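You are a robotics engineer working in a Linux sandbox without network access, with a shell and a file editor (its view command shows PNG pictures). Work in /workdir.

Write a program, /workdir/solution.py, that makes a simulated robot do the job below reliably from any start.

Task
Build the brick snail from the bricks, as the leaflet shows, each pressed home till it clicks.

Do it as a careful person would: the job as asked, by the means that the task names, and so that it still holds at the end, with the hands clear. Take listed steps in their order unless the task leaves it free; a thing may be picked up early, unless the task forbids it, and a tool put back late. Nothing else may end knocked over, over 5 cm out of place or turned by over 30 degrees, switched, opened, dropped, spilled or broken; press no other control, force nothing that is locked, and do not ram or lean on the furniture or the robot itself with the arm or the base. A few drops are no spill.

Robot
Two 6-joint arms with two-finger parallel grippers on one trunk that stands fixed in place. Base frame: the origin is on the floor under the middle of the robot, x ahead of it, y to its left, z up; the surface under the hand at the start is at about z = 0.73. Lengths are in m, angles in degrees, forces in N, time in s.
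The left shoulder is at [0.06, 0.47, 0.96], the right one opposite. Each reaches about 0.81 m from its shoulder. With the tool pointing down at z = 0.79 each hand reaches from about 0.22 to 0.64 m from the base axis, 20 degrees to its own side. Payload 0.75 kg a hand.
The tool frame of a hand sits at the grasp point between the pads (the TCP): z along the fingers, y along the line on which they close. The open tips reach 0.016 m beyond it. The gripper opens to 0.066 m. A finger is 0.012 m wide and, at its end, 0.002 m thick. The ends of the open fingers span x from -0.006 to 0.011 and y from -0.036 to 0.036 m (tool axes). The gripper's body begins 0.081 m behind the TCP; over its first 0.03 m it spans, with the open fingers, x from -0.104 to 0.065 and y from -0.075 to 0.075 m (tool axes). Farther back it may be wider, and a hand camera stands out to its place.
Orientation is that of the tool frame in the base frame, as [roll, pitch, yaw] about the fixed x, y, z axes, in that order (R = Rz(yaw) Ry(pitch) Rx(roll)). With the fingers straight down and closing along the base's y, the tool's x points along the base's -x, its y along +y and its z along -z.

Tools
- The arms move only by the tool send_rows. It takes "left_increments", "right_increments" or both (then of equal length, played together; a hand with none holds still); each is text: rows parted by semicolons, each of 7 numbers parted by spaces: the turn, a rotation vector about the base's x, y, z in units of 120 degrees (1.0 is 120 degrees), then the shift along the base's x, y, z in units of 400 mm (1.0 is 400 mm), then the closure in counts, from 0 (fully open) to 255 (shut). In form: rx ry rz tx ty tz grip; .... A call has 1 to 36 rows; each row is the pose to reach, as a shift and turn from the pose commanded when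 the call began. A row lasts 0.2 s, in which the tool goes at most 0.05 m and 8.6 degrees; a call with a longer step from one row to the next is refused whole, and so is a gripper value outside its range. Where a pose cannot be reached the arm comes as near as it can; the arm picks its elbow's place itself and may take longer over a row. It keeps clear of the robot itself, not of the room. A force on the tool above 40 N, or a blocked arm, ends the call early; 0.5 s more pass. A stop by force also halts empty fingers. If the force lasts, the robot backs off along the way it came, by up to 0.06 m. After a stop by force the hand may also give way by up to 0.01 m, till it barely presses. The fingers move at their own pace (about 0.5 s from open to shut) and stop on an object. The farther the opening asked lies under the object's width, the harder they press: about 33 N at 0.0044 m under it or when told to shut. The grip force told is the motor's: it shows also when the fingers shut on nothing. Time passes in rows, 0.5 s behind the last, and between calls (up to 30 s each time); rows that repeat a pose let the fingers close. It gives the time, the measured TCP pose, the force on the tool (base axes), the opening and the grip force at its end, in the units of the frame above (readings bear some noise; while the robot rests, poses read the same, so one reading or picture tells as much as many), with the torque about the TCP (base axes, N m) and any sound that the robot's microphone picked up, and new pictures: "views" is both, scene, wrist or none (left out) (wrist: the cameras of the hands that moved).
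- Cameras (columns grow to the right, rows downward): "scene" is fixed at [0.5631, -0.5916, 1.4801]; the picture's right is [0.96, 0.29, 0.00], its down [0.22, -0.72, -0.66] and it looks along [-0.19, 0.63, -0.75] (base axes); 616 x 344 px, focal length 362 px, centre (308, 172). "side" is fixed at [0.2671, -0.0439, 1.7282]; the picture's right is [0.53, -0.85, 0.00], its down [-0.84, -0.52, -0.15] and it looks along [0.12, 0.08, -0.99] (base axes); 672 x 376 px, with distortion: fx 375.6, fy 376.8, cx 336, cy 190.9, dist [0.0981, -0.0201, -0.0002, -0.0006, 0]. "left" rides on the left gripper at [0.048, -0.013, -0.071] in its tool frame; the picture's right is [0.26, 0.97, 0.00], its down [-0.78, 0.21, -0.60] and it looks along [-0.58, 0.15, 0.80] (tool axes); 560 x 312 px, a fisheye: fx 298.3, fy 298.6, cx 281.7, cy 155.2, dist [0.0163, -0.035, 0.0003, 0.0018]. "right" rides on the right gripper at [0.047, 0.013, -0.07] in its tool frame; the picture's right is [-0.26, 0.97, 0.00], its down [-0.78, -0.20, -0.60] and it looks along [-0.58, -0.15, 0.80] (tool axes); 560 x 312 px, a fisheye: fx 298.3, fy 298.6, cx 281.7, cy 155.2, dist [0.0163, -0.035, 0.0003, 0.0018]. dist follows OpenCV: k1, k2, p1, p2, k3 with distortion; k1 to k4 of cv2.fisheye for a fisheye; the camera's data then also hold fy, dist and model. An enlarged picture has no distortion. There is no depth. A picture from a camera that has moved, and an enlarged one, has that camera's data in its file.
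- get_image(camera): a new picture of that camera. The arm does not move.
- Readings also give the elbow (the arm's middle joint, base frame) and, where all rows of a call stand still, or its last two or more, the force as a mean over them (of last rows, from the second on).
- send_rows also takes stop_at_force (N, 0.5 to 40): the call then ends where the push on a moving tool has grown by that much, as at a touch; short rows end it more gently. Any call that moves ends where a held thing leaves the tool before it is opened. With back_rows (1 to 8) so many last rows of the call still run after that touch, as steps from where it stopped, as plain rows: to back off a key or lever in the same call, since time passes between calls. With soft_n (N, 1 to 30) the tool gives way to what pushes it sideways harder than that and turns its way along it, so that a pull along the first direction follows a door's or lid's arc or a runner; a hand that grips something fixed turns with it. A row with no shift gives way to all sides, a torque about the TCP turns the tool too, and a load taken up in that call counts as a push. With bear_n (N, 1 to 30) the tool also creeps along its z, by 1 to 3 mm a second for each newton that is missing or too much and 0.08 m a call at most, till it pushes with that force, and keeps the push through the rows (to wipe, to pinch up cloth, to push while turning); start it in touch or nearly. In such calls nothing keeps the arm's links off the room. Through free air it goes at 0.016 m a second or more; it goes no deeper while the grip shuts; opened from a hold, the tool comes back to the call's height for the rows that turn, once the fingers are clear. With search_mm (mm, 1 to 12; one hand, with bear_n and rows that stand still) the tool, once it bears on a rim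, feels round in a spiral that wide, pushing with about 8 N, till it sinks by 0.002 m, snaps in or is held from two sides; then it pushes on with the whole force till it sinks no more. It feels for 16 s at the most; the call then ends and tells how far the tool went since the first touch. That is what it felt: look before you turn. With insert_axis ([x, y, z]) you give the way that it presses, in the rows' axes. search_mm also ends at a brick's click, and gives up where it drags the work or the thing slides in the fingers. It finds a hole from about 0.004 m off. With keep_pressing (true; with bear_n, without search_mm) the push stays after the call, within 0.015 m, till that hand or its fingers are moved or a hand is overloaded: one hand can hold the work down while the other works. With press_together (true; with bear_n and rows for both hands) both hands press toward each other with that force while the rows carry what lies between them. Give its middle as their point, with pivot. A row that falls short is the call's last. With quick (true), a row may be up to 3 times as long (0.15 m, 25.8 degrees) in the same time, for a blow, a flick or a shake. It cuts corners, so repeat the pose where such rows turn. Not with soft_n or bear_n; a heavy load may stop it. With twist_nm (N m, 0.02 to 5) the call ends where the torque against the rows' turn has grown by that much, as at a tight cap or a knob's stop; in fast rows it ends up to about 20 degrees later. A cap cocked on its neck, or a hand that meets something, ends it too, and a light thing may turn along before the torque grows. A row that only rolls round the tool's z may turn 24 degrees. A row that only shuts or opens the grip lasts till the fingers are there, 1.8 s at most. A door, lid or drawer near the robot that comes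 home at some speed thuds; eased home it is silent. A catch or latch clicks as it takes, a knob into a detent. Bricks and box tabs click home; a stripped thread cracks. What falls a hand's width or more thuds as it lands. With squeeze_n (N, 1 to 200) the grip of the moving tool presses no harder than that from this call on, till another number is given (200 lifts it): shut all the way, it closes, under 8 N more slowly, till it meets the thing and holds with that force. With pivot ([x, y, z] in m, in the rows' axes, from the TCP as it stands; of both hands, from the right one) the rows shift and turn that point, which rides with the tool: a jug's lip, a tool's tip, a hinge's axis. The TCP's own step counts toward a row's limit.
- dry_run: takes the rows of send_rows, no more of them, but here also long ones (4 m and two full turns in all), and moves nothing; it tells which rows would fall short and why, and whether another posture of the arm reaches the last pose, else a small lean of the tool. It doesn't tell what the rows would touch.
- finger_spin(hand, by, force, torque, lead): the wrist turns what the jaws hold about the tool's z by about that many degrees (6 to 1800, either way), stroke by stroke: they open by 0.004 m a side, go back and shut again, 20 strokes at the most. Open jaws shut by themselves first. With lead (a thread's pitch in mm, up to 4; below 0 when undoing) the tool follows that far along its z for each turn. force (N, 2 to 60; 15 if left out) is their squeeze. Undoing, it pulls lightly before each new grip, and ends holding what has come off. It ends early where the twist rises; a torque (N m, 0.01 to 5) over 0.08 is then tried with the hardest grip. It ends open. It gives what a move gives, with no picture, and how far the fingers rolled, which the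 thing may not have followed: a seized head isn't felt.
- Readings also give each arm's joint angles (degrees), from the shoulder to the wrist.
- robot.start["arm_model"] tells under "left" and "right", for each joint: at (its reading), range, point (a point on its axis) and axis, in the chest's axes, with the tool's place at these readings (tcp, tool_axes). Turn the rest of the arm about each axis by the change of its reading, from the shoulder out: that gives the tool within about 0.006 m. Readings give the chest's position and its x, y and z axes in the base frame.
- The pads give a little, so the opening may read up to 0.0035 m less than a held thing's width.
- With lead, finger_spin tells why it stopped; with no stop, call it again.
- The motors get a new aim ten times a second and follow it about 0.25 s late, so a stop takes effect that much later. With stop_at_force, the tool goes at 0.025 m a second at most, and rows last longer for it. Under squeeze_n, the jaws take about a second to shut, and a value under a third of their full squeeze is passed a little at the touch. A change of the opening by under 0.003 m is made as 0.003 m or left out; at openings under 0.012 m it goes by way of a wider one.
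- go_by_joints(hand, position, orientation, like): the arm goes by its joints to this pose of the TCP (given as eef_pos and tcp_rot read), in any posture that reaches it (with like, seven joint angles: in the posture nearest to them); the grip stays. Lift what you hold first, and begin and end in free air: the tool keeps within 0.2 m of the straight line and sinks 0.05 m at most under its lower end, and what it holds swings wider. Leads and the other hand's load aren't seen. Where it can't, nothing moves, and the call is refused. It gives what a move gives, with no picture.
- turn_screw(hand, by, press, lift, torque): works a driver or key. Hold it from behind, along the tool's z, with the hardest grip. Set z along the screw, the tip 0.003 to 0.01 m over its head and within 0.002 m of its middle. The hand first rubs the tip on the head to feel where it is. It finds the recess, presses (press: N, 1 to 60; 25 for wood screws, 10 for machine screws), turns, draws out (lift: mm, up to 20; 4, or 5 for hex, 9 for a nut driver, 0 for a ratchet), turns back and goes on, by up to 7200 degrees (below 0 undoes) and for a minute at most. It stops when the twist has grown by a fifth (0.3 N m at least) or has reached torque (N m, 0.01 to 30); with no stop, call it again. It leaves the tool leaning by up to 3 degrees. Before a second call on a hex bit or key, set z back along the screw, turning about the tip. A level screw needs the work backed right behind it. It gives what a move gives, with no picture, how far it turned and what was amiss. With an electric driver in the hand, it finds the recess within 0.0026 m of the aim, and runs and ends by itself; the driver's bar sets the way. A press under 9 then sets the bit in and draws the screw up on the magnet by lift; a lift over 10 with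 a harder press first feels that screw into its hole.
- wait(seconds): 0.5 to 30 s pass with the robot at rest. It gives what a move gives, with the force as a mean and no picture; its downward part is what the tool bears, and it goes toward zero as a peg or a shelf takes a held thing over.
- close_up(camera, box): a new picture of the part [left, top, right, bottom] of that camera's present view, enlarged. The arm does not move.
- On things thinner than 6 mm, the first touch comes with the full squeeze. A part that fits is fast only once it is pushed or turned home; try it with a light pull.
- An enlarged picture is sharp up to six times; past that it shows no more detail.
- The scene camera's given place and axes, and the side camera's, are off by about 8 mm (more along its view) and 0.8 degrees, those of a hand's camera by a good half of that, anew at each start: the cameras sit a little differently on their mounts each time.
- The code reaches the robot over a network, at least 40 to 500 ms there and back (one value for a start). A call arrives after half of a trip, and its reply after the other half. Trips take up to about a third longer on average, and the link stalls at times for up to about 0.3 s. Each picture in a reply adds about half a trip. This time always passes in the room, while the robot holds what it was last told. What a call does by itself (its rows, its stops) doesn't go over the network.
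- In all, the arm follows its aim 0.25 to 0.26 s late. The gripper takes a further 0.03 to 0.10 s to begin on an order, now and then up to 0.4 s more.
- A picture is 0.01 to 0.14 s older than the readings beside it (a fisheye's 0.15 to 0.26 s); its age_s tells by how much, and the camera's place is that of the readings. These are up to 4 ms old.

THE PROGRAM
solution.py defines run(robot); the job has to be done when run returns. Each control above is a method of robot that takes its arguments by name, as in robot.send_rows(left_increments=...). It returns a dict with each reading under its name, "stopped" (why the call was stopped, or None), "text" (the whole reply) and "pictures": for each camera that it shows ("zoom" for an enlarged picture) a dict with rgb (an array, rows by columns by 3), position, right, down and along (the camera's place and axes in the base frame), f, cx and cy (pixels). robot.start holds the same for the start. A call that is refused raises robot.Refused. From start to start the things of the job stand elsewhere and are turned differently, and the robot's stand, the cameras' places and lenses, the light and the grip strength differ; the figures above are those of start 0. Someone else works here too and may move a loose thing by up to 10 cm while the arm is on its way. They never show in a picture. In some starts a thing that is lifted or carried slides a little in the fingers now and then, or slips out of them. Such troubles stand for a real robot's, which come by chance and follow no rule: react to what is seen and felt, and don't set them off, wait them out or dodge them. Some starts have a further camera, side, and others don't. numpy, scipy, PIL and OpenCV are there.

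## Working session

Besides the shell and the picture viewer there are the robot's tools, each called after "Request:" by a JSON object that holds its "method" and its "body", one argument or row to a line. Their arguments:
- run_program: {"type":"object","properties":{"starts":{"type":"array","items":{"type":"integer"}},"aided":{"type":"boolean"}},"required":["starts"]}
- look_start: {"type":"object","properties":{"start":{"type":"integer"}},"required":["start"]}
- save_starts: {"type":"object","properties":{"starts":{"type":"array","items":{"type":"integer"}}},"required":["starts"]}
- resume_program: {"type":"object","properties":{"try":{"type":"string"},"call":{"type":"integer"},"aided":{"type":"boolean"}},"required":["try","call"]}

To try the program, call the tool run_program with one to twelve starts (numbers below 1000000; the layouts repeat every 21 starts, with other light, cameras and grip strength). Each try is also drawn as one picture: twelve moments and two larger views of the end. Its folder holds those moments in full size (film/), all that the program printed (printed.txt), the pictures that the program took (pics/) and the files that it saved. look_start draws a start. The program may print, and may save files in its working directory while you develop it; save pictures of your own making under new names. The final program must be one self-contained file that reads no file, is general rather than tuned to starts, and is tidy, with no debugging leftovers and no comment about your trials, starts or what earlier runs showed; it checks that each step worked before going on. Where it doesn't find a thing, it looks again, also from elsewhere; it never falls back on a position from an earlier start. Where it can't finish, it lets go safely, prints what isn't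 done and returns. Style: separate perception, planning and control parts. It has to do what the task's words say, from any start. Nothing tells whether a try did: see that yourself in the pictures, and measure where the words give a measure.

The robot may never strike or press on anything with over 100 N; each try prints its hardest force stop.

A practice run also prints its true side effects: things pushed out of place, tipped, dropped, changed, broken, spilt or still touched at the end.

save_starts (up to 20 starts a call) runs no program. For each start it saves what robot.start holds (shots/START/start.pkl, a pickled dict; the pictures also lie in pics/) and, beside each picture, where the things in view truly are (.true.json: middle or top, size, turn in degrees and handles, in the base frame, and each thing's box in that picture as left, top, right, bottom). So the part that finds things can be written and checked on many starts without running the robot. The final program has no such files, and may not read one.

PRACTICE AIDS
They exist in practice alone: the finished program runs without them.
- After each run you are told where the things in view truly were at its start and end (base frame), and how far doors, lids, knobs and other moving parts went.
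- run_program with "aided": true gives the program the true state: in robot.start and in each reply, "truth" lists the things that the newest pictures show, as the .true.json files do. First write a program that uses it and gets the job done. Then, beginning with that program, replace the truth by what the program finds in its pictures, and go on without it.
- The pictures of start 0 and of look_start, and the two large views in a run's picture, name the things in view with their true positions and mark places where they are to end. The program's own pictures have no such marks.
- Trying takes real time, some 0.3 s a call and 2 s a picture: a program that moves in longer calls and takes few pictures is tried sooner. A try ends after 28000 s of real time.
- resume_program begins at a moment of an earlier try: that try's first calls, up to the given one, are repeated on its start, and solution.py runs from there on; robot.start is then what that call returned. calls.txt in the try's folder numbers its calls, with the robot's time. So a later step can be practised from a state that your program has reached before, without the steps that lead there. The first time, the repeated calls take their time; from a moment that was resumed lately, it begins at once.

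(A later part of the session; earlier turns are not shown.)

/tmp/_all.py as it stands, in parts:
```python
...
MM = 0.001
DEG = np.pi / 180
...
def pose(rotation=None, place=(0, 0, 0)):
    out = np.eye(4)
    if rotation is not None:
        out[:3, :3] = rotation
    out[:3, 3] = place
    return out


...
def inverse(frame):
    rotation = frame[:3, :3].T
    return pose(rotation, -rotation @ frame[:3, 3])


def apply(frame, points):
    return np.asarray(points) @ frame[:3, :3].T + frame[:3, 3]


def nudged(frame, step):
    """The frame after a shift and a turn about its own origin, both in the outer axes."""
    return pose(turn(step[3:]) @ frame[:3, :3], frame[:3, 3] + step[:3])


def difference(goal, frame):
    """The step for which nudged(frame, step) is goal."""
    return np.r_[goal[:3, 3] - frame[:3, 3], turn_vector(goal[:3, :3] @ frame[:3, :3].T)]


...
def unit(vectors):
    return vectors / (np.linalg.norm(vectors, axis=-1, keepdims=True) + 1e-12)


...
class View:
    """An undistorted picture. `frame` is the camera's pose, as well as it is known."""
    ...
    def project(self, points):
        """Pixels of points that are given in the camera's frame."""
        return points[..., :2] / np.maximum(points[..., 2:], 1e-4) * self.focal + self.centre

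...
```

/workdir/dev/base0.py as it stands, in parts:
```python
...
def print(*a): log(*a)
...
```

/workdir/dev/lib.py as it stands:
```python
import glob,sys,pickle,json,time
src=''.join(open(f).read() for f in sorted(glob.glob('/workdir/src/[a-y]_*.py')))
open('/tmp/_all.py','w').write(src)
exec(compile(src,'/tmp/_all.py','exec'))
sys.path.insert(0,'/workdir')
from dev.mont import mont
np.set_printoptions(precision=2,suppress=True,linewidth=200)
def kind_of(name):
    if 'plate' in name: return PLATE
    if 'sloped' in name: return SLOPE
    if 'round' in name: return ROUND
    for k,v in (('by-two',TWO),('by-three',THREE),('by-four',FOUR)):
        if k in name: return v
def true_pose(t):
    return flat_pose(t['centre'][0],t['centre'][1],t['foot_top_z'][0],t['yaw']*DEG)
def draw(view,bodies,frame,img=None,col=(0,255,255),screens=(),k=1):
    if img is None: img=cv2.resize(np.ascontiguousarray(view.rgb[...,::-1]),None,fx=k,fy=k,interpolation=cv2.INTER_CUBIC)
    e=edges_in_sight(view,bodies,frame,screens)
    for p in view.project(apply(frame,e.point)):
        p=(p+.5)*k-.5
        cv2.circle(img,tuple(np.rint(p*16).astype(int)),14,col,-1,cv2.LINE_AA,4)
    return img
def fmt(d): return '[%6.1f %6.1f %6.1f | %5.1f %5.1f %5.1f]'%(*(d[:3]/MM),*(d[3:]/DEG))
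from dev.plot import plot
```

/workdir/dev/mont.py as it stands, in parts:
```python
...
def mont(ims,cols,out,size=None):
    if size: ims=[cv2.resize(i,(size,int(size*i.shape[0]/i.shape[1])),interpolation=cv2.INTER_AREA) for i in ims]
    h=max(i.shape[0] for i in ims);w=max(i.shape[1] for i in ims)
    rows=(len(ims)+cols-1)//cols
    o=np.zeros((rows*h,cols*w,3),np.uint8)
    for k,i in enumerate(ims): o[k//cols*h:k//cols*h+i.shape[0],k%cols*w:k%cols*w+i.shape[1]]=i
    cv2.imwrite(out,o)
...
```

View /tmp/a.png

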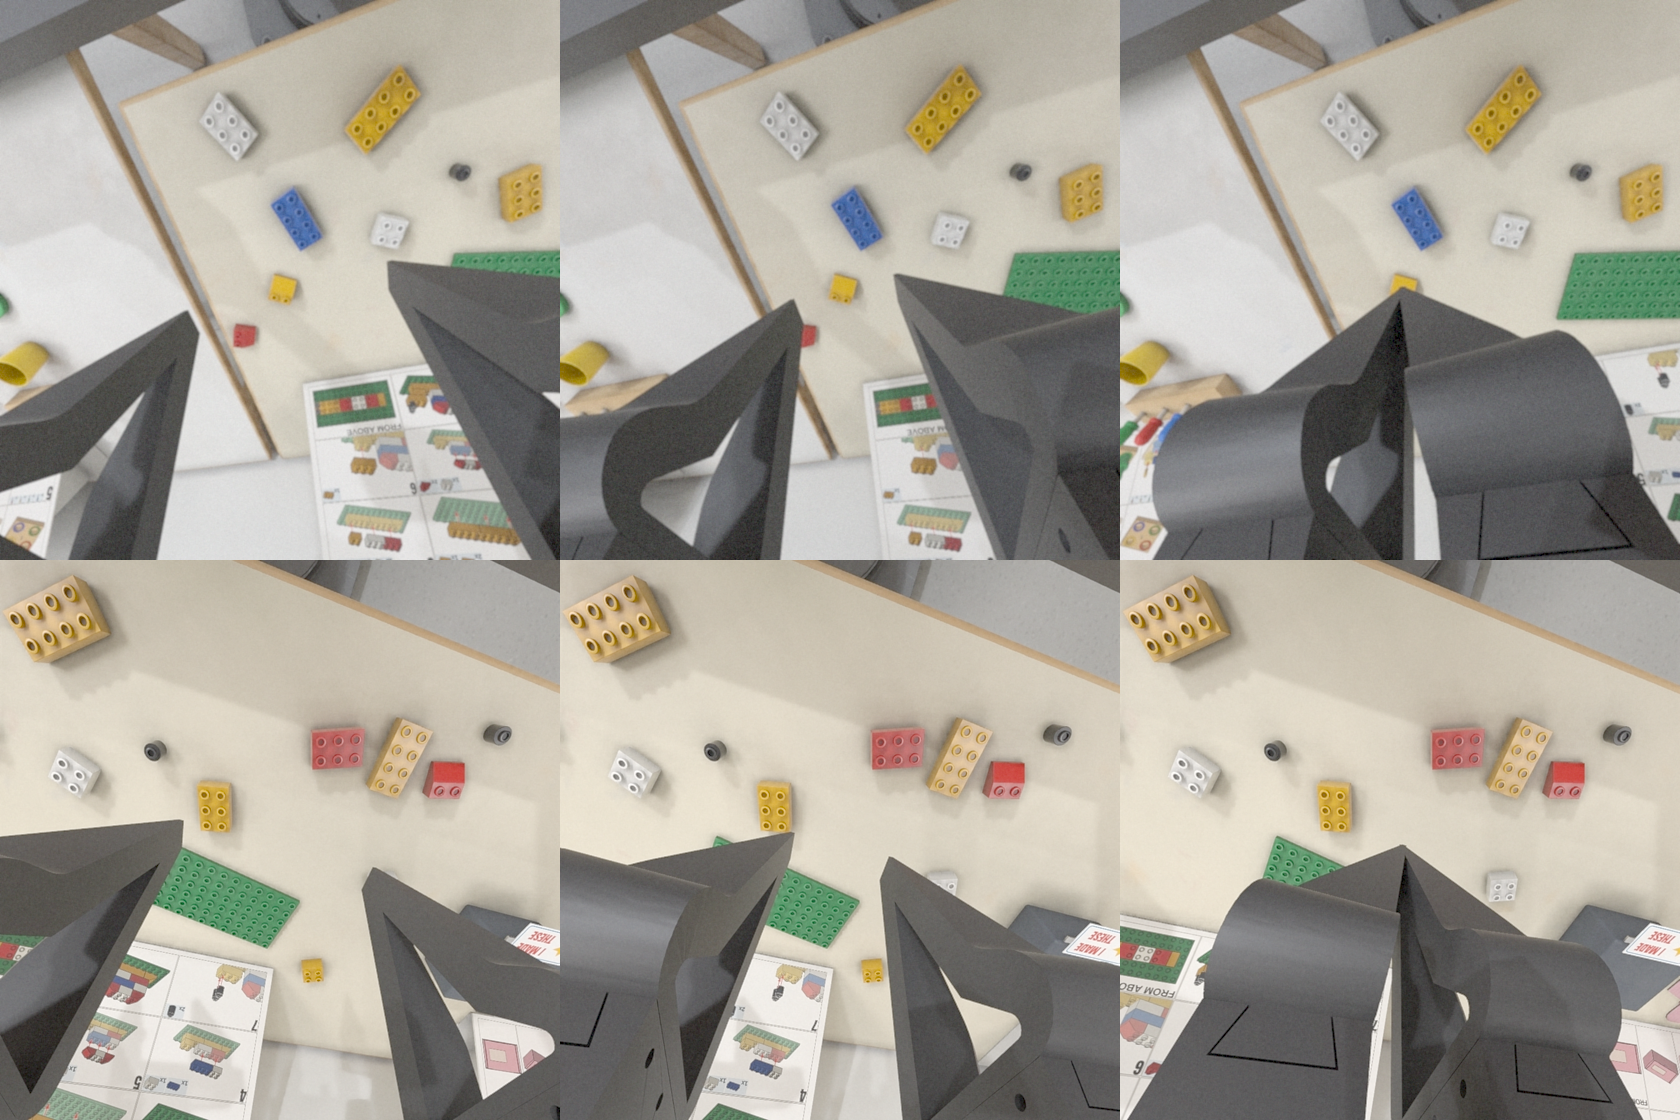

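```bash
cd /workdir; cat > /tmp/t7.py <<'EOF'
exec(open('/workdir/dev/lib.py').read())
from scipy.optimize import least_squares
L=pickle.load(open('/workdir/runs/009_start3/log.pkl','rb'))
def read(r,side): return pose(Rotation.from_euler('xyz',r[side+'_tcp_rot'],degrees=True).as_matrix(),r[side+'_eef_pos'])
D=[]
M={s:np.mean([difference(inverse(read(l['r'],s))@View(l['pic']).frame,np.eye(4)) for l in L if l['side']==s],0) for s in('left','right')}
for l in L:
    v=View(l['pic']);g=cv2.GaussianBlur(v.rgb.astype(np.float32),(0,0),.6)
    m=((g.max(2)<105)&(np.ptp(g,axis=2)<22)).astype(np.uint8)
    m=cv2.morphologyEx(m,cv2.MORPH_OPEN,np.ones((3,3)));n,lab=cv2.connectedComponents(m)
    m=np.isin(lab,[k for k in np.unique(lab[-1]) if k and (lab==k).sum()>5000]).astype(np.uint8)
    w=l['r'][l['side']+'_gripper_width']
    pts=[(u,m[:,u].argmax()-.5) for u in range(5,555,3) if m[:,u].any() and m[:,u].argmax()<470]
    pts=np.array(pts);c=v.project(apply(inverse(nudged(np.eye(4),M[l['side']])),np.array([[0,0,.016]])))[0]
    extra=[]
    if w>.01:
        for r in range(270,500,4):
            row=m[r];u=285
            if row[u]: continue
            if row[u:].any(): extra.append((u+row[u:].argmax()-.5,r))
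            if row[:u].any(): extra.append((u-1-row[:u][::-1].argmax()+.5,r))
    D.append((l['side'],w,v,np.r_[pts,np.array(extra).reshape(-1,2)]))
def bodies(x):
    a,t,xn,xf,yo,xo,kx,kz,kr,ky0,ky1,kx2,yi=x[:13]*MM
    zb=-.04
    wedge=np.array([(a,0,.016),(-a,0,.016),(a,t,.016),(-a,t,.016),(xn,yi,zb),(xf,yi,zb),(xo,yo,zb),(xf,yo,zb)])
    an=np.arange(12)*np.pi/6
    kn=np.array([(kx+kr*np.cos(b)+(kx2 if y==ky1 else 0),y,kz+kr*np.sin(b)) for b in an for y in(ky0,ky1)])
    return wedge,kn
def polys(x,s,w,v):
    off=x[13:16] if s=='left' else x[16:19]
    rot=x[19:22] if s=='left' else x[22:25]
    C=inverse(nudged(nudged(np.eye(4),M[s]),np.r_[off*MM,rot*DEG]))
    return [cv2.convexHull(v.project(apply(C,(b+[0,w/2,0])*[1,sg,1])).astype(np.float32))[:,0].astype(float) for b in bodies(x) for sg in(1,-1)]
def sd(P,pts):
    e=np.roll(P,-1,0)-P;n=unit(np.c_[e[:,1],-e[:,0]]);n*=np.sign(((P-P.mean(0))*n).sum(1))[:,None]
    return (pts@n.T-(P*n).sum(1)).max(1)
def res(x):
    return np.concatenate([np.min([sd(P,pts) for P in polys(x,s,w,v)],0) for s,w,v,pts in D]+[x[13:19]*.3,x[19:]*6,[(x[0]-6)*10]])
x=np.array([6,2,15,-15,25,15,12,-38,10,8,32,0,0]+[0]*12,float)
for fs in(20,5,1):
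    r=least_squares(res,x,loss='cauchy',f_scale=fs,diff_step=None,jac=lambda x:np.array([(res(x+.05*e)-res(x-.05*e))/.1 for e in np.eye(len(x))]).T,max_nfev=25);x=r.x
    print(x,np.median(abs(r.fun)))
ims=[]
for i in (1,5,9,0,4,8):
    s,w,v,pts=D[i];im=(255*(v.rgb[...,::-1]/255.)**.55).astype(np.uint8).copy()
    for P in polys(x,s,w,v): cv2.polylines(im,[np.rint(P*16).astype(np.int32)],True,(0,0,255),1,cv2.LINE_AA,4)
    ims.append(im[200:])
mont(ims,3,'/tmp/a.png');print({s:fmt(M[s]) for s in M})
EOF
python3 /tmp/t7.py
```

```text
[  4.79  -1.04 -22.11 -30.94  26.31  17.55  11.79 -50.58  15.29   5.6   22.62  -0.13   6.93  -2.65  -0.32  -2.93   0.53  -1.12   1.35  -3.03   0.84   1.29  -0.37  -1.84  -0.26] 1.746238660844142
[  5.09  -0.45 -26.52 -28.01  26.58  15.34  10.98 -49.85  12.23   6.49  24.     0.96   5.79  -2.46   0.44  -6.11  -1.81  -0.29  -2.05  -0.83   1.09  -0.05   0.08   0.35   0.02] 0.6988800250440477
[  5.07  -0.04  14.34 -33.36  25.69   9.19   5.75 -53.57  11.41  10.4   24.03   0.59   5.85 -11.74   0.66 -13.32 -11.59   0.22  -8.56  -0.42   7.08  -0.12   0.28   6.91   0.17] 0.4818150393878966
{'left': '[  48.1  -12.8  -71.3 | -31.1 -24.0  72.5]', 'right': '[  47.2   12.0  -71.0 | -25.6 -33.4 100.8]'}
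```

View /tmp/a.png

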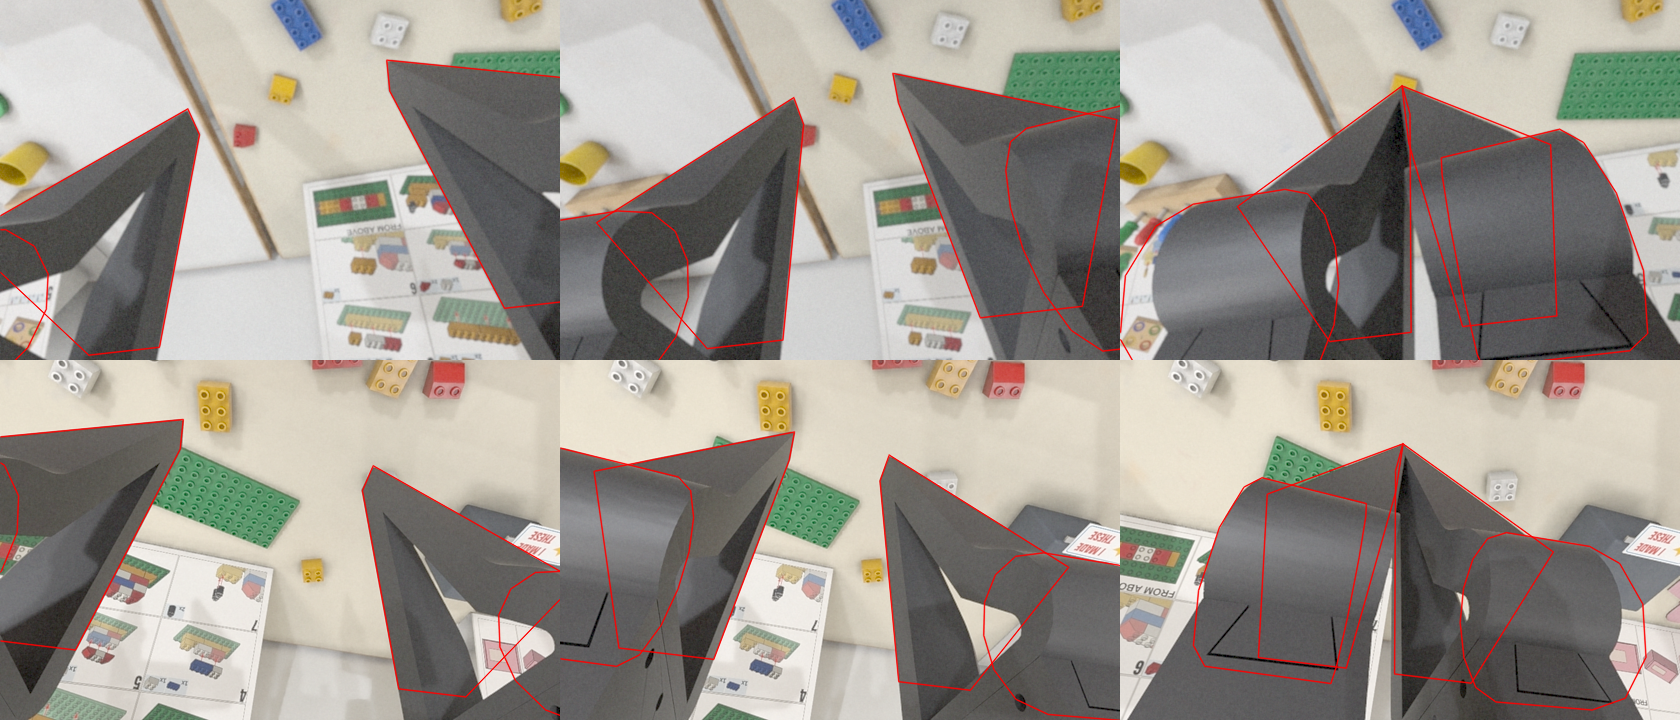

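```bash
cd /workdir && ls -la . src dev && cat src/a_geometry.py src/b_shapes.py
```

```text
.:
total 56
drwxr-xr-x  9 agent agent  4096 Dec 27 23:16 .
drwxr-xr-x 22 root  root   4096 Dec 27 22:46 ..
drwxr-xr-x  2 agent agent  4096 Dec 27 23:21 __pycache__
drwxr-xr-x  2 agent agent  4096 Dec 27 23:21 dev
drwxr-xr-x  2 agent agent  4096 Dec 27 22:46 pics
drwxr-xr-x 12 agent agent  4096 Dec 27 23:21 runs
drwxr-xr-x 22 agent agent  4096 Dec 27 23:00 shots
-rw-r--r--  1 agent agent 20406 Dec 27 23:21 solution.py
drwxr-xr-x  2 agent agent  4096 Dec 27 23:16 src
drwxr-xr-x  3 agent agent  4096 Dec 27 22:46 start0

dev:
total 44
drwxr-xr-x 2 agent agent 4096 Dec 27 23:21 .
drwxr-xr-x 9 agent agent 4096 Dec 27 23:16 ..
-rw-r--r-- 1 agent agent 1702 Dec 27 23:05 base0.py
-rw-r--r-- 1 agent agent  485 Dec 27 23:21 e_fing.py
-rw-r--r-- 1 agent agent 1636 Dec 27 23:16 e_fric.py
-rw-r--r-- 1 agent agent 1557 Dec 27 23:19 e_fric2.py
-rw-r--r-- 1 agent agent 1162 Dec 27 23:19 lib.py
-rwxr-xr-x 1 agent agent  180 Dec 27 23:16 mk.sh
-rw-r--r-- 1 agent agent  555 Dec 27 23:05 mont.py
-rw-r--r-- 1 agent agent 1084 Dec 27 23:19 plot.py

src:
total 36
drwxr-xr-x 2 agent agent  4096 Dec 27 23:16 .
drwxr-xr-x 9 agent agent  4096 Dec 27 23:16 ..
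-rw-r--r-- 1 agent agent  2078 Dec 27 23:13 a_geometry.py
-rw-r--r-- 1 agent agent  4602 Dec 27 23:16 b_shapes.py
-rw-r--r-- 1 agent agent 10436 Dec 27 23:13 c_tracking.py
-rw-r--r-- 1 agent agent  2805 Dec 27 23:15 f_kinematics.py
"""Builds the brick snail of the leaflet with two soft arms, guided by the hand cameras."""
import itertools
from collections import namedtuple

import cv2
import numpy as np
from scipy.spatial import ConvexHull
from scipy.spatial.transform import Rotation

cv2.setNumThreads(1)

# ======================================================================================
# Geometry. Poses are 4x4 matrices; lengths are in metres, angles in radians.
# ======================================================================================

MM = 0.001
DEG = np.pi / 180
UP = np.array([0.0, 0.0, 1.0])


def pose(rotation=None, place=(0, 0, 0)):
    out = np.eye(4)
    if rotation is not None:
        out[:3, :3] = rotation
    out[:3, 3] = place
    return out


def turn(vector):
    return cv2.Rodrigues(np.array(vector, float))[0]


def turn_vector(rotation):
    return Rotation.from_matrix(rotation[:3, :3]).as_rotvec()


def shift(x=0.0, y=0.0, z=0.0):
    return pose(None, (x, y, z))


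def flat_pose(x, y, z, yaw):
    return pose(turn(UP * yaw), (x, y, z))


def inverse(frame):
    rotation = frame[:3, :3].T
    return pose(rotation, -rotation @ frame[:3, 3])


def apply(frame, points):
    return np.asarray(points) @ frame[:3, :3].T + frame[:3, 3]


def nudged(frame, step):
    """The frame after a shift and a turn about its own origin, both in the outer axes."""
    return pose(turn(step[3:]) @ frame[:3, :3], frame[:3, 3] + step[:3])


def difference(goal, frame):
    """The step for which nudged(frame, step) is goal."""
    return np.r_[goal[:3, 3] - frame[:3, 3], turn_vector(goal[:3, :3] @ frame[:3, :3].T)]


def yaw_of(frame):
    return np.arctan2(frame[1, 0] - frame[0, 1], frame[0, 0] + frame[1, 1])


def wrap(angle, period=2 * np.pi):
    return (angle + period / 2) % period - period / 2


def norm(vector):
    return float(np.linalg.norm(vector))


def unit(vectors):
    return vectors / (np.linalg.norm(vectors, axis=-1, keepdims=True) + 1e-12)


def box_corners(low, high):
    return np.array(list(itertools.product(*zip(low, high))), float)


# ======================================================================================
# The parts. A part's frame is in the middle of its underside, x along it, z up.
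# ======================================================================================

PITCH = 16 * MM
BRICK_HEIGHT = 19.2 * MM
PLATE_HEIGHT = 6.4 * MM
STUD_HEIGHT = 4.4 * MM
STUD_OUTER = 4.6 * MM
STUD_INNER = 2.95 * MM
SLOPE_LIP = 7.4 * MM
SEAM = 0.2 * MM


class Shape:
    """A convex body with hollow studs on top, and points along the edges that show."""

    def __init__(self, corners, studs=(), spacing=2.5 * MM, rim_points=12):
        self.corners = np.array(corners, float)
        self.studs = np.array(studs, float).reshape(-1, 3)
        self.planes = self._planes()
        rows = self._body_edges(spacing) + self._stud_edges(rim_points)
        self.point, self.along, self.face_a, self.face_b, self.polarity = map(np.array, zip(*rows))
        self.on_stud = self.polarity != 0
        # Creases too blunt to show count only where they form the outline.
        self.sharp = self.on_stud | ((self.face_a * self.face_b).sum(1) < 0.8)

    def _planes(self):
        planes = []
        for plane in ConvexHull(self.corners).equations:
            if not any(np.allclose(plane, other, atol=1e-6) for other in planes):
                planes.append(plane)
        return np.array(planes)

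    def _body_edges(self, spacing):
        on_plane = np.abs(self.corners @ self.planes[:, :3].T + self.planes[:, 3]) < 1e-6
        rows = []
        for i, j in itertools.combinations(range(len(self.corners)), 2):
            faces = self.planes[on_plane[i] & on_plane[j], :3]
            if len(faces) == 2:
                start, span = self.corners[i], self.corners[j] - self.corners[i]
                count = max(1, round(norm(span) / spacing))
                rows += [(start + span * (k + 0.5) / count, unit(span), *faces, 0) for k in range(count)]
        return rows

    def _stud_edges(self, count):
        """A stud's rim is lighter than its hole and than the ground round it."""
        rows = []
        for stud, k in itertools.product(self.studs, range(count)):
            angle = 2 * np.pi * (k + 0.5) / count
            outward = np.array([np.cos(angle), np.sin(angle), 0])
            rows.append((stud + STUD_INNER * outward, np.cross(UP, outward), UP, UP, 1))
            rows.append((stud + STUD_OUTER * outward, np.cross(UP, outward), UP, UP, -1))
        return rows

    def facing(self, eye):
        """Which edge points face an eye at this place, given in the shape's frame."""
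        sight = eye - self.point
        a, b = (sight * self.face_a).sum(1) > 0, (sight * self.face_b).sum(1) > 0
        return np.where(self.sharp, a | b, a ^ b)

    def hides(self, eye, points, margin=0.0):
        """Which points lie behind the body as seen from the eye; all in the shape's frame."""
        gap = self.planes[:, :3] @ eye + self.planes[:, 3] - margin
        rate = (points - eye) @ self.planes[:, :3].T
        reach = -gap / np.where(np.abs(rate) < 1e-12, 1e-12, rate)
        enters = np.where(rate < 0, reach, 0).max(1)
        leaves = np.where(rate >= 0, reach, 1).min(1)
        return enters < np.minimum(leaves, 1)


class Kind(Shape):
    """One kind of part. Turned by a multiple of `symmetry` about z it looks the same."""

    def __init__(self, form, columns, rows=2, height=BRICK_HEIGHT):
        self.form, self.columns, self.height = form, columns, height
        self.half = np.array([columns, rows]) * PITCH / 2 - SEAM
        x, y = self.half
        grid = [(PITCH * (i - (columns - 1) / 2), PITCH * (j - (rows - 1) / 2), height + STUD_HEIGHT)
                for i in range(columns) for j in range(rows)]
        corners = box_corners((-x, -y, 0), (x, y, height))
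        self.symmetry = np.pi / 2 if columns == rows else np.pi
        if form == "slope":
            outline = [(x, 0), (-x, 0), (-x, height), (0, height), (x, SLOPE_LIP)]
            corners = [(u, side, z) for u, z in outline for side in (-y, y)]
            grid = [stud for stud in grid if stud[0] < 0]
            self.symmetry = 2 * np.pi
        elif form == "round":
            angles = np.arange(20) * np.pi / 10
            corners = [(x * np.cos(a), x * np.sin(a), z) for a in angles for z in (0, height)]
            self.symmetry = 0
        super().__init__(corners, grid, rim_points=8 if form == "plate" else 16)


PLATE = Kind("plate", 12, 6, PLATE_HEIGHT)
TWO, THREE, FOUR = Kind("brick", 2), Kind("brick", 3), Kind("brick", 4)
SLOPE = Kind("slope", 2)
ROUND = Kind("round", 1, 1)
```

```bash
cd /workdir && cat src/c_tracking.py src/f_kinematics.py
```

```text
# ======================================================================================
# Perception: fitting a known shape to the edges in a picture.
# ======================================================================================

Fit = namedtuple("Fit", "pose score stud_score count information")


class View:
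    """An undistorted picture. `frame` is the camera's pose, as well as it is known."""

    def __init__(self, picture):
        self.rgb = np.ascontiguousarray(picture["rgb"][..., :3], np.uint8)
        self.focal = float(picture["f"])
        self.centre = np.array([picture["cx"], picture["cy"]]) - 0.5
        axes = np.array([picture["right"], picture["down"], picture["along"]], float).T
        self.frame = pose(Rotation.from_matrix(axes).as_matrix(), picture["position"])
        self.size = np.array(self.rgb.shape[1::-1])
        self.log = np.log(self.rgb.astype(np.float32) + 10)
        self.slopes = gradients(self.log, 0.8)
        self.blocked = np.zeros(self.rgb.shape[:2], np.uint8)

    def project(self, points):
        """Pixels of points that are given in the camera's frame."""
        return points[..., :2] / np.maximum(points[..., 2:], 1e-4) * self.focal + self.centre

    def pixels(self, points):
        return self.project(apply(inverse(self.frame), points))

    def ground(self, pixels, height):
        """Where the rays through these pixels meet the level plane at this height."""
        flat = (np.asarray(pixels, float) - self.centre) / self.focal
        rays = np.concatenate([flat, np.ones_like(flat[..., :1])], -1) @ self.frame[:3, :3].T
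        return self.frame[:3, 3] + rays * (height - self.frame[2, 3]) / np.minimum(rays[..., 2:], -1e-3)

    def shows(self, pixels, border=3):
        inside = ((pixels > border) & (pixels < self.size - 1 - border)).all(-1)
        index = np.clip(np.rint(pixels), 0, self.size - 1).astype(int)
        return inside & (self.blocked[index[..., 1], index[..., 0]] == 0)

    def block(self, corners, grow=0):
        """Marks the outline of a convex body, given in the camera's frame, as out of sight."""
        outline = cv2.convexHull(np.clip(self.project(corners), -2e4, 2e4).astype(np.int32))
        cv2.fillConvexPoly(self.blocked, outline, 1)
        if grow:
            cv2.polylines(self.blocked, [outline], True, 1, 2 * grow)


def gradients(image, blur):
    soft = cv2.GaussianBlur(image, (0, 0), blur)
    return [cv2.Sobel(soft, cv2.CV_32F, *order, scale=0.125) for order in ((1, 0), (0, 1))]


def lookup(image, pixels):
    pixels = pixels.astype(np.float32)
    return cv2.remap(image, pixels[..., 0], pixels[..., 1], cv2.INTER_LINEAR, borderMode=cv2.BORDER_REPLICATE)


Edges = namedtuple("Edges", "point along polarity")


def edges_in_sight(view, bodies, frame, screens=()):
    """Edge points of a rigid group of (shape, pose) at `frame` in the camera's frame.

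    `screens` are further (shape, pose in the camera's frame) that may hide them.
    """
    placed = [(shape, frame @ place) for shape, place in bodies]
    found = []
    for k, ((shape, place), (_, seen)) in enumerate(zip(bodies, placed)):
        keep = np.flatnonzero(shape.facing(inverse(seen)[:3, 3]))
        points = apply(seen, shape.point[keep])
        free = view.shows(view.project(points)) & (points[:, 2] > 0.01)
        keep, points = keep[free], points[free]
        others = [(other, -0.3 * MM) for other in placed[:k] + placed[k + 1:]] + [(s, 1.5 * MM) for s in screens]
        for (other, at), margin in others:
            back = inverse(at)
            free = ~other.hides(back[:3, 3], apply(back, points), margin)
            keep, points = keep[free], points[free]
        found.append((apply(place, shape.point[keep]), shape.along[keep] @ place[:3, :3].T, shape.polarity[keep]))
    return Edges(*map(np.concatenate, zip(*found)))


def edge_normals(view, points, along):
    """Pixels of edge points and the unit normals there; on a stud's rim they point outward."""
    pixels = view.project(points)
    tangent = unit(view.project(points + 1e-4 * along) - pixels)
    return pixels, np.c_[-tangent[:, 1], tangent[:, 0]]


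def edge_candidates(view, pixels, normals, polarity, reach, count=4):
    """The strongest edges along each normal: their offsets in pixels and their weights."""
    steps = np.arange(-int(reach) - 2, int(reach) + 3)
    spots = pixels[:, None] + steps[None, :, None] * normals[:, None]
    gx, gy = (lookup(slope, spots) for slope in view.slopes)
    nx, ny = normals[:, 0, None, None], normals[:, 1, None, None]
    across, sideways = gx * nx + gy * ny, gy * nx - gx * ny
    signed = across.mean(2) * polarity[:, None]
    strength = np.where(polarity[:, None] != 0, signed, np.sqrt((across ** 2).mean(2)))
    clean = strength - 1.2 * np.sqrt((sideways ** 2).mean(2))
    before, at, after = strength[:, :-2], strength[:, 1:-1], strength[:, 2:]
    peak = np.where((at > before) & (at >= after), np.maximum(clean[:, 1:-1] - 0.004, 0), 0)
    offset = steps[1:-1] + 0.5 * (before - after) / np.minimum(before + after - 2 * at, -1e-6)
    best = np.argsort(-peak, axis=1)[:, :count]
    peak = np.take_along_axis(peak, best, 1)
    return np.where(peak > 0, np.take_along_axis(offset, best, 1), 0), peak / (peak + 0.03)


def spread(frame, across=30 * MM, upward=30 * MM, tilt=15 * DEG, yaw=30 * DEG):
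    """Information matrix of a guess at `frame`, from how far it may be off in its own axes."""
    axes = np.kron(np.eye(2), frame[:3, :3])
    return axes @ np.diag(np.array([across, across, upward, tilt, tilt, yaw]) ** -2.0) @ axes.T


def refine(view, bodies, frame, slack=2 * MM, prior=None, screens=()):
    """Moves a rigid group, in the camera's frame, until its edges lie on those in the picture."""
    anchor, stiffness = prior or (frame, spread(frame))
    information = np.zeros((6, 6))
    edges = edges_in_sight(view, bodies, frame, screens)
    if len(edges.point) < 12:
        return Fit(frame, 0.0, 0.0, 0, information)
    scale = view.focal / np.median(apply(frame, edges.point)[:, 2])
    finest = max(0.7, 0.12 * MM * scale)
    for width in np.geomspace(max(slack * scale / 2, finest), finest, 4):
        pixels, normals = edge_normals(view, apply(frame, edges.point), edges.along @ frame[:3, :3].T)
        offsets, weights = edge_candidates(view, pixels, normals, edges.polarity, 2.5 * width + 1)
        for _ in range(4):
            points = apply(frame, edges.point)
            gaps = offsets - ((view.project(points) - pixels) * normals).sum(1)[:, None]
            belief = weights * np.exp(-0.5 * (gaps / width) ** 2)
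            share = belief / (belief.sum(1, keepdims=True) + 0.15)
            depth = points[:, 2:]
            pull = np.c_[normals, -(normals * points[:, :2]).sum(1, keepdims=True) / depth] * view.focal / depth
            jacobian = np.c_[pull, np.cross(points - frame[:3, 3], pull)] / (2 * width)
            information = jacobian.T @ (jacobian * share.sum(1, keepdims=True))
            push = jacobian.T @ (share * gaps).sum(1) / (2 * width) + stiffness @ difference(anchor, frame)
            frame = nudged(frame, np.linalg.solve(information + stiffness, push))
    support = (np.sqrt(weights) * np.exp(-0.5 * (gaps / (1.5 * finest)) ** 2)).max(1)
    holes = edges.polarity > 0
    return Fit(frame, support.mean(), support[holes].mean() if holes.any() else 0.0, len(support), information)


class Search:
    """Slides shapes over a top view of the picture round one spot, to find where their edges fit."""

    BINS = 16

    def __init__(self, view, spot, radius, extent, grain):
        self.view, self.spot, self.grain = view, np.array(spot, float), grain
        self.steps = int(radius / grain) + 1
        self.middle = self.steps + int(extent / grain) + 2
        ticks = np.arange(-2 * self.middle, 2 * self.middle + 2) * grain / 2 - grain / 4
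        grid = np.stack([*np.meshgrid(ticks, ticks), np.zeros((len(ticks),) * 2)], -1)
        pixels = view.pixels(grid + self.spot)
        top = cv2.resize(lookup(view.log, pixels), None, fx=0.5, fy=0.5, interpolation=cv2.INTER_AREA)
        self.maps = self._responses(top, view.shows(pixels[::2, ::2]))

    def _responses(self, top, valid):
        """For each direction: how much like a rim (signed) and like any edge each pixel is."""
        gx, gy = gradients(top, 0.6)
        maps = np.empty((2, self.BINS, *valid.shape), np.float32)
        for k in range(self.BINS // 2):
            cos, sin = np.float32([np.cos(2 * np.pi * k / self.BINS), np.sin(2 * np.pi * k / self.BINS)])
            across = gx * cos + gy * sin
            penalty = 0.7 * np.sqrt(((gy * cos - gx * sin) ** 2).mean(2)) + 0.004
            rise, size = across.mean(2), np.sqrt((across ** 2).mean(2))
            for slot, raw in (((1, k), rise), ((1, k + self.BINS // 2), -rise), ((0, k), size)):
                raw = np.maximum(raw - penalty, 0)
                maps[slot] = cv2.GaussianBlur(np.where(valid, raw / (raw + 0.05), np.float32(0.15)), (0, 0), 0.7)
            maps[0, k + self.BINS // 2] = maps[0, k]
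        return maps

    def best(self, bodies, frame, screens=(), most=260):
        """The best level shift of a group that is guessed at `frame` (base frame): score and pose."""
        view = self.view
        seen = inverse(view.frame) @ frame
        edges = edges_in_sight(view, bodies, seen, screens)
        if len(edges.point) < 12:
            return 0.0, frame
        pick = np.random.default_rng(0).permutation(len(edges.point))[:most]
        points, along, polarity = (field[pick] for field in edges)
        start, ahead = (view.ground(view.project(apply(seen, p)), self.spot[2]) for p in (points, points + 1e-4 * along))
        angle = np.arctan2(*(ahead - start)[:, 1::-1].T) - np.pi / 2 + np.pi * (polarity < 0)
        bins = np.rint(angle / (2 * np.pi) * self.BINS).astype(int) % self.BINS
        cells = np.rint((start - self.spot)[:, :2] / self.grain).astype(int) + self.middle - self.steps
        width = 2 * self.steps + 1
        total = np.zeros((width, width), np.float32)
        for (u, v), k, signed in zip(np.clip(cells, 0, 2 * (self.middle - self.steps)), bins, polarity != 0):
            total += self.maps[int(signed), k, v:v + width, u:u + width]
        v, u = np.unravel_index(total.argmax(), total.shape)
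        return total[v, u] / len(bins), shift((u - self.steps) * self.grain, (v - self.steps) * self.grain) @ frame


# ======================================================================================
# Planning: the arm's kinematics.
# ======================================================================================

class Chain:
    """One arm: waist, shoulder, elbow and a wrist of three axes that meet in a point."""

    def __init__(self, model, chest):
        used = [k for k, axis in enumerate(model["axis"]) if norm(axis) > 0.5]
        self.used = used
        self.limits = np.array(model["range"])[used] * DEG
        points = apply(chest, np.array(model["point"])[used])
        self.shoulder = points[1]
        self.hand = np.sign(model["axis"][0][2])
        self.upper = norm(points[2] - points[1])
        self.fore = norm(points[4] - points[2])
        self.tool = norm(apply(chest, model["tcp"]) - points[4])
        upper = points[2] - points[1]
        self.crook = np.arctan2(norm(upper[:2]), upper[2]) - model["at"][1] * DEG

    def links(self, q):
        """The elbow's place, the wrist's place and the tool's pose."""
        plane = turn(UP * self.hand * q[0])
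        elbow = self.shoulder + self.upper * plane @ (np.sin(q[1] + self.crook), 0, np.cos(q[1] + self.crook))
        fore = plane @ turn((0, q[1] + q[2], 0))
        wrist = elbow + self.fore * fore[:, 2]
        axes = fore @ turn(UP * self.hand * q[3]) @ turn((0, q[4], 0)) @ turn(UP * self.hand * q[5])
        return elbow, wrist, pose(axes, wrist + self.tool * axes[:, 2])

    def forward(self, q):
        return self.links(q)[2]

    def stretch(self, frame):
        """How far the wrist is from the shoulder when the tool is at `frame`."""
        return norm(frame[:3, 3] - self.tool * frame[:3, 2] - self.shoulder)

    def solve(self, frame):
        """The joint angles for a tool pose, elbow up. Out of reach, the arm is stretched toward it."""
        reach = frame[:3, 3] - self.tool * frame[:3, 2] - self.shoulder
        span = norm(reach)
        bearing = np.arctan2(reach[1], reach[0])
        inner, bend = np.arccos(np.clip([
            (self.upper ** 2 + span ** 2 - self.fore ** 2) / (2 * self.upper * span),
            (span ** 2 - self.upper ** 2 - self.fore ** 2) / (2 * self.upper * self.fore)], -1, 1))
        lean = np.arctan2(norm(reach[:2]), reach[2]) - inner
        rest = (turn(UP * bearing) @ turn((0, lean + bend, 0))).T @ frame[:3, :3]
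        return np.array([self.hand * bearing, lean - self.crook, bend + self.crook,
                         self.hand * np.arctan2(rest[1, 2], rest[0, 2]), np.arccos(np.clip(rest[2, 2], -1, 1)),
                         self.hand * np.arctan2(rest[2, 1], -rest[2, 0])])

    def jacobian(self, q):
        here = self.forward(q)
        return np.array([difference(self.forward(q + 1e-4 * step), here) / 1e-4 for step in np.eye(6)]).T
```

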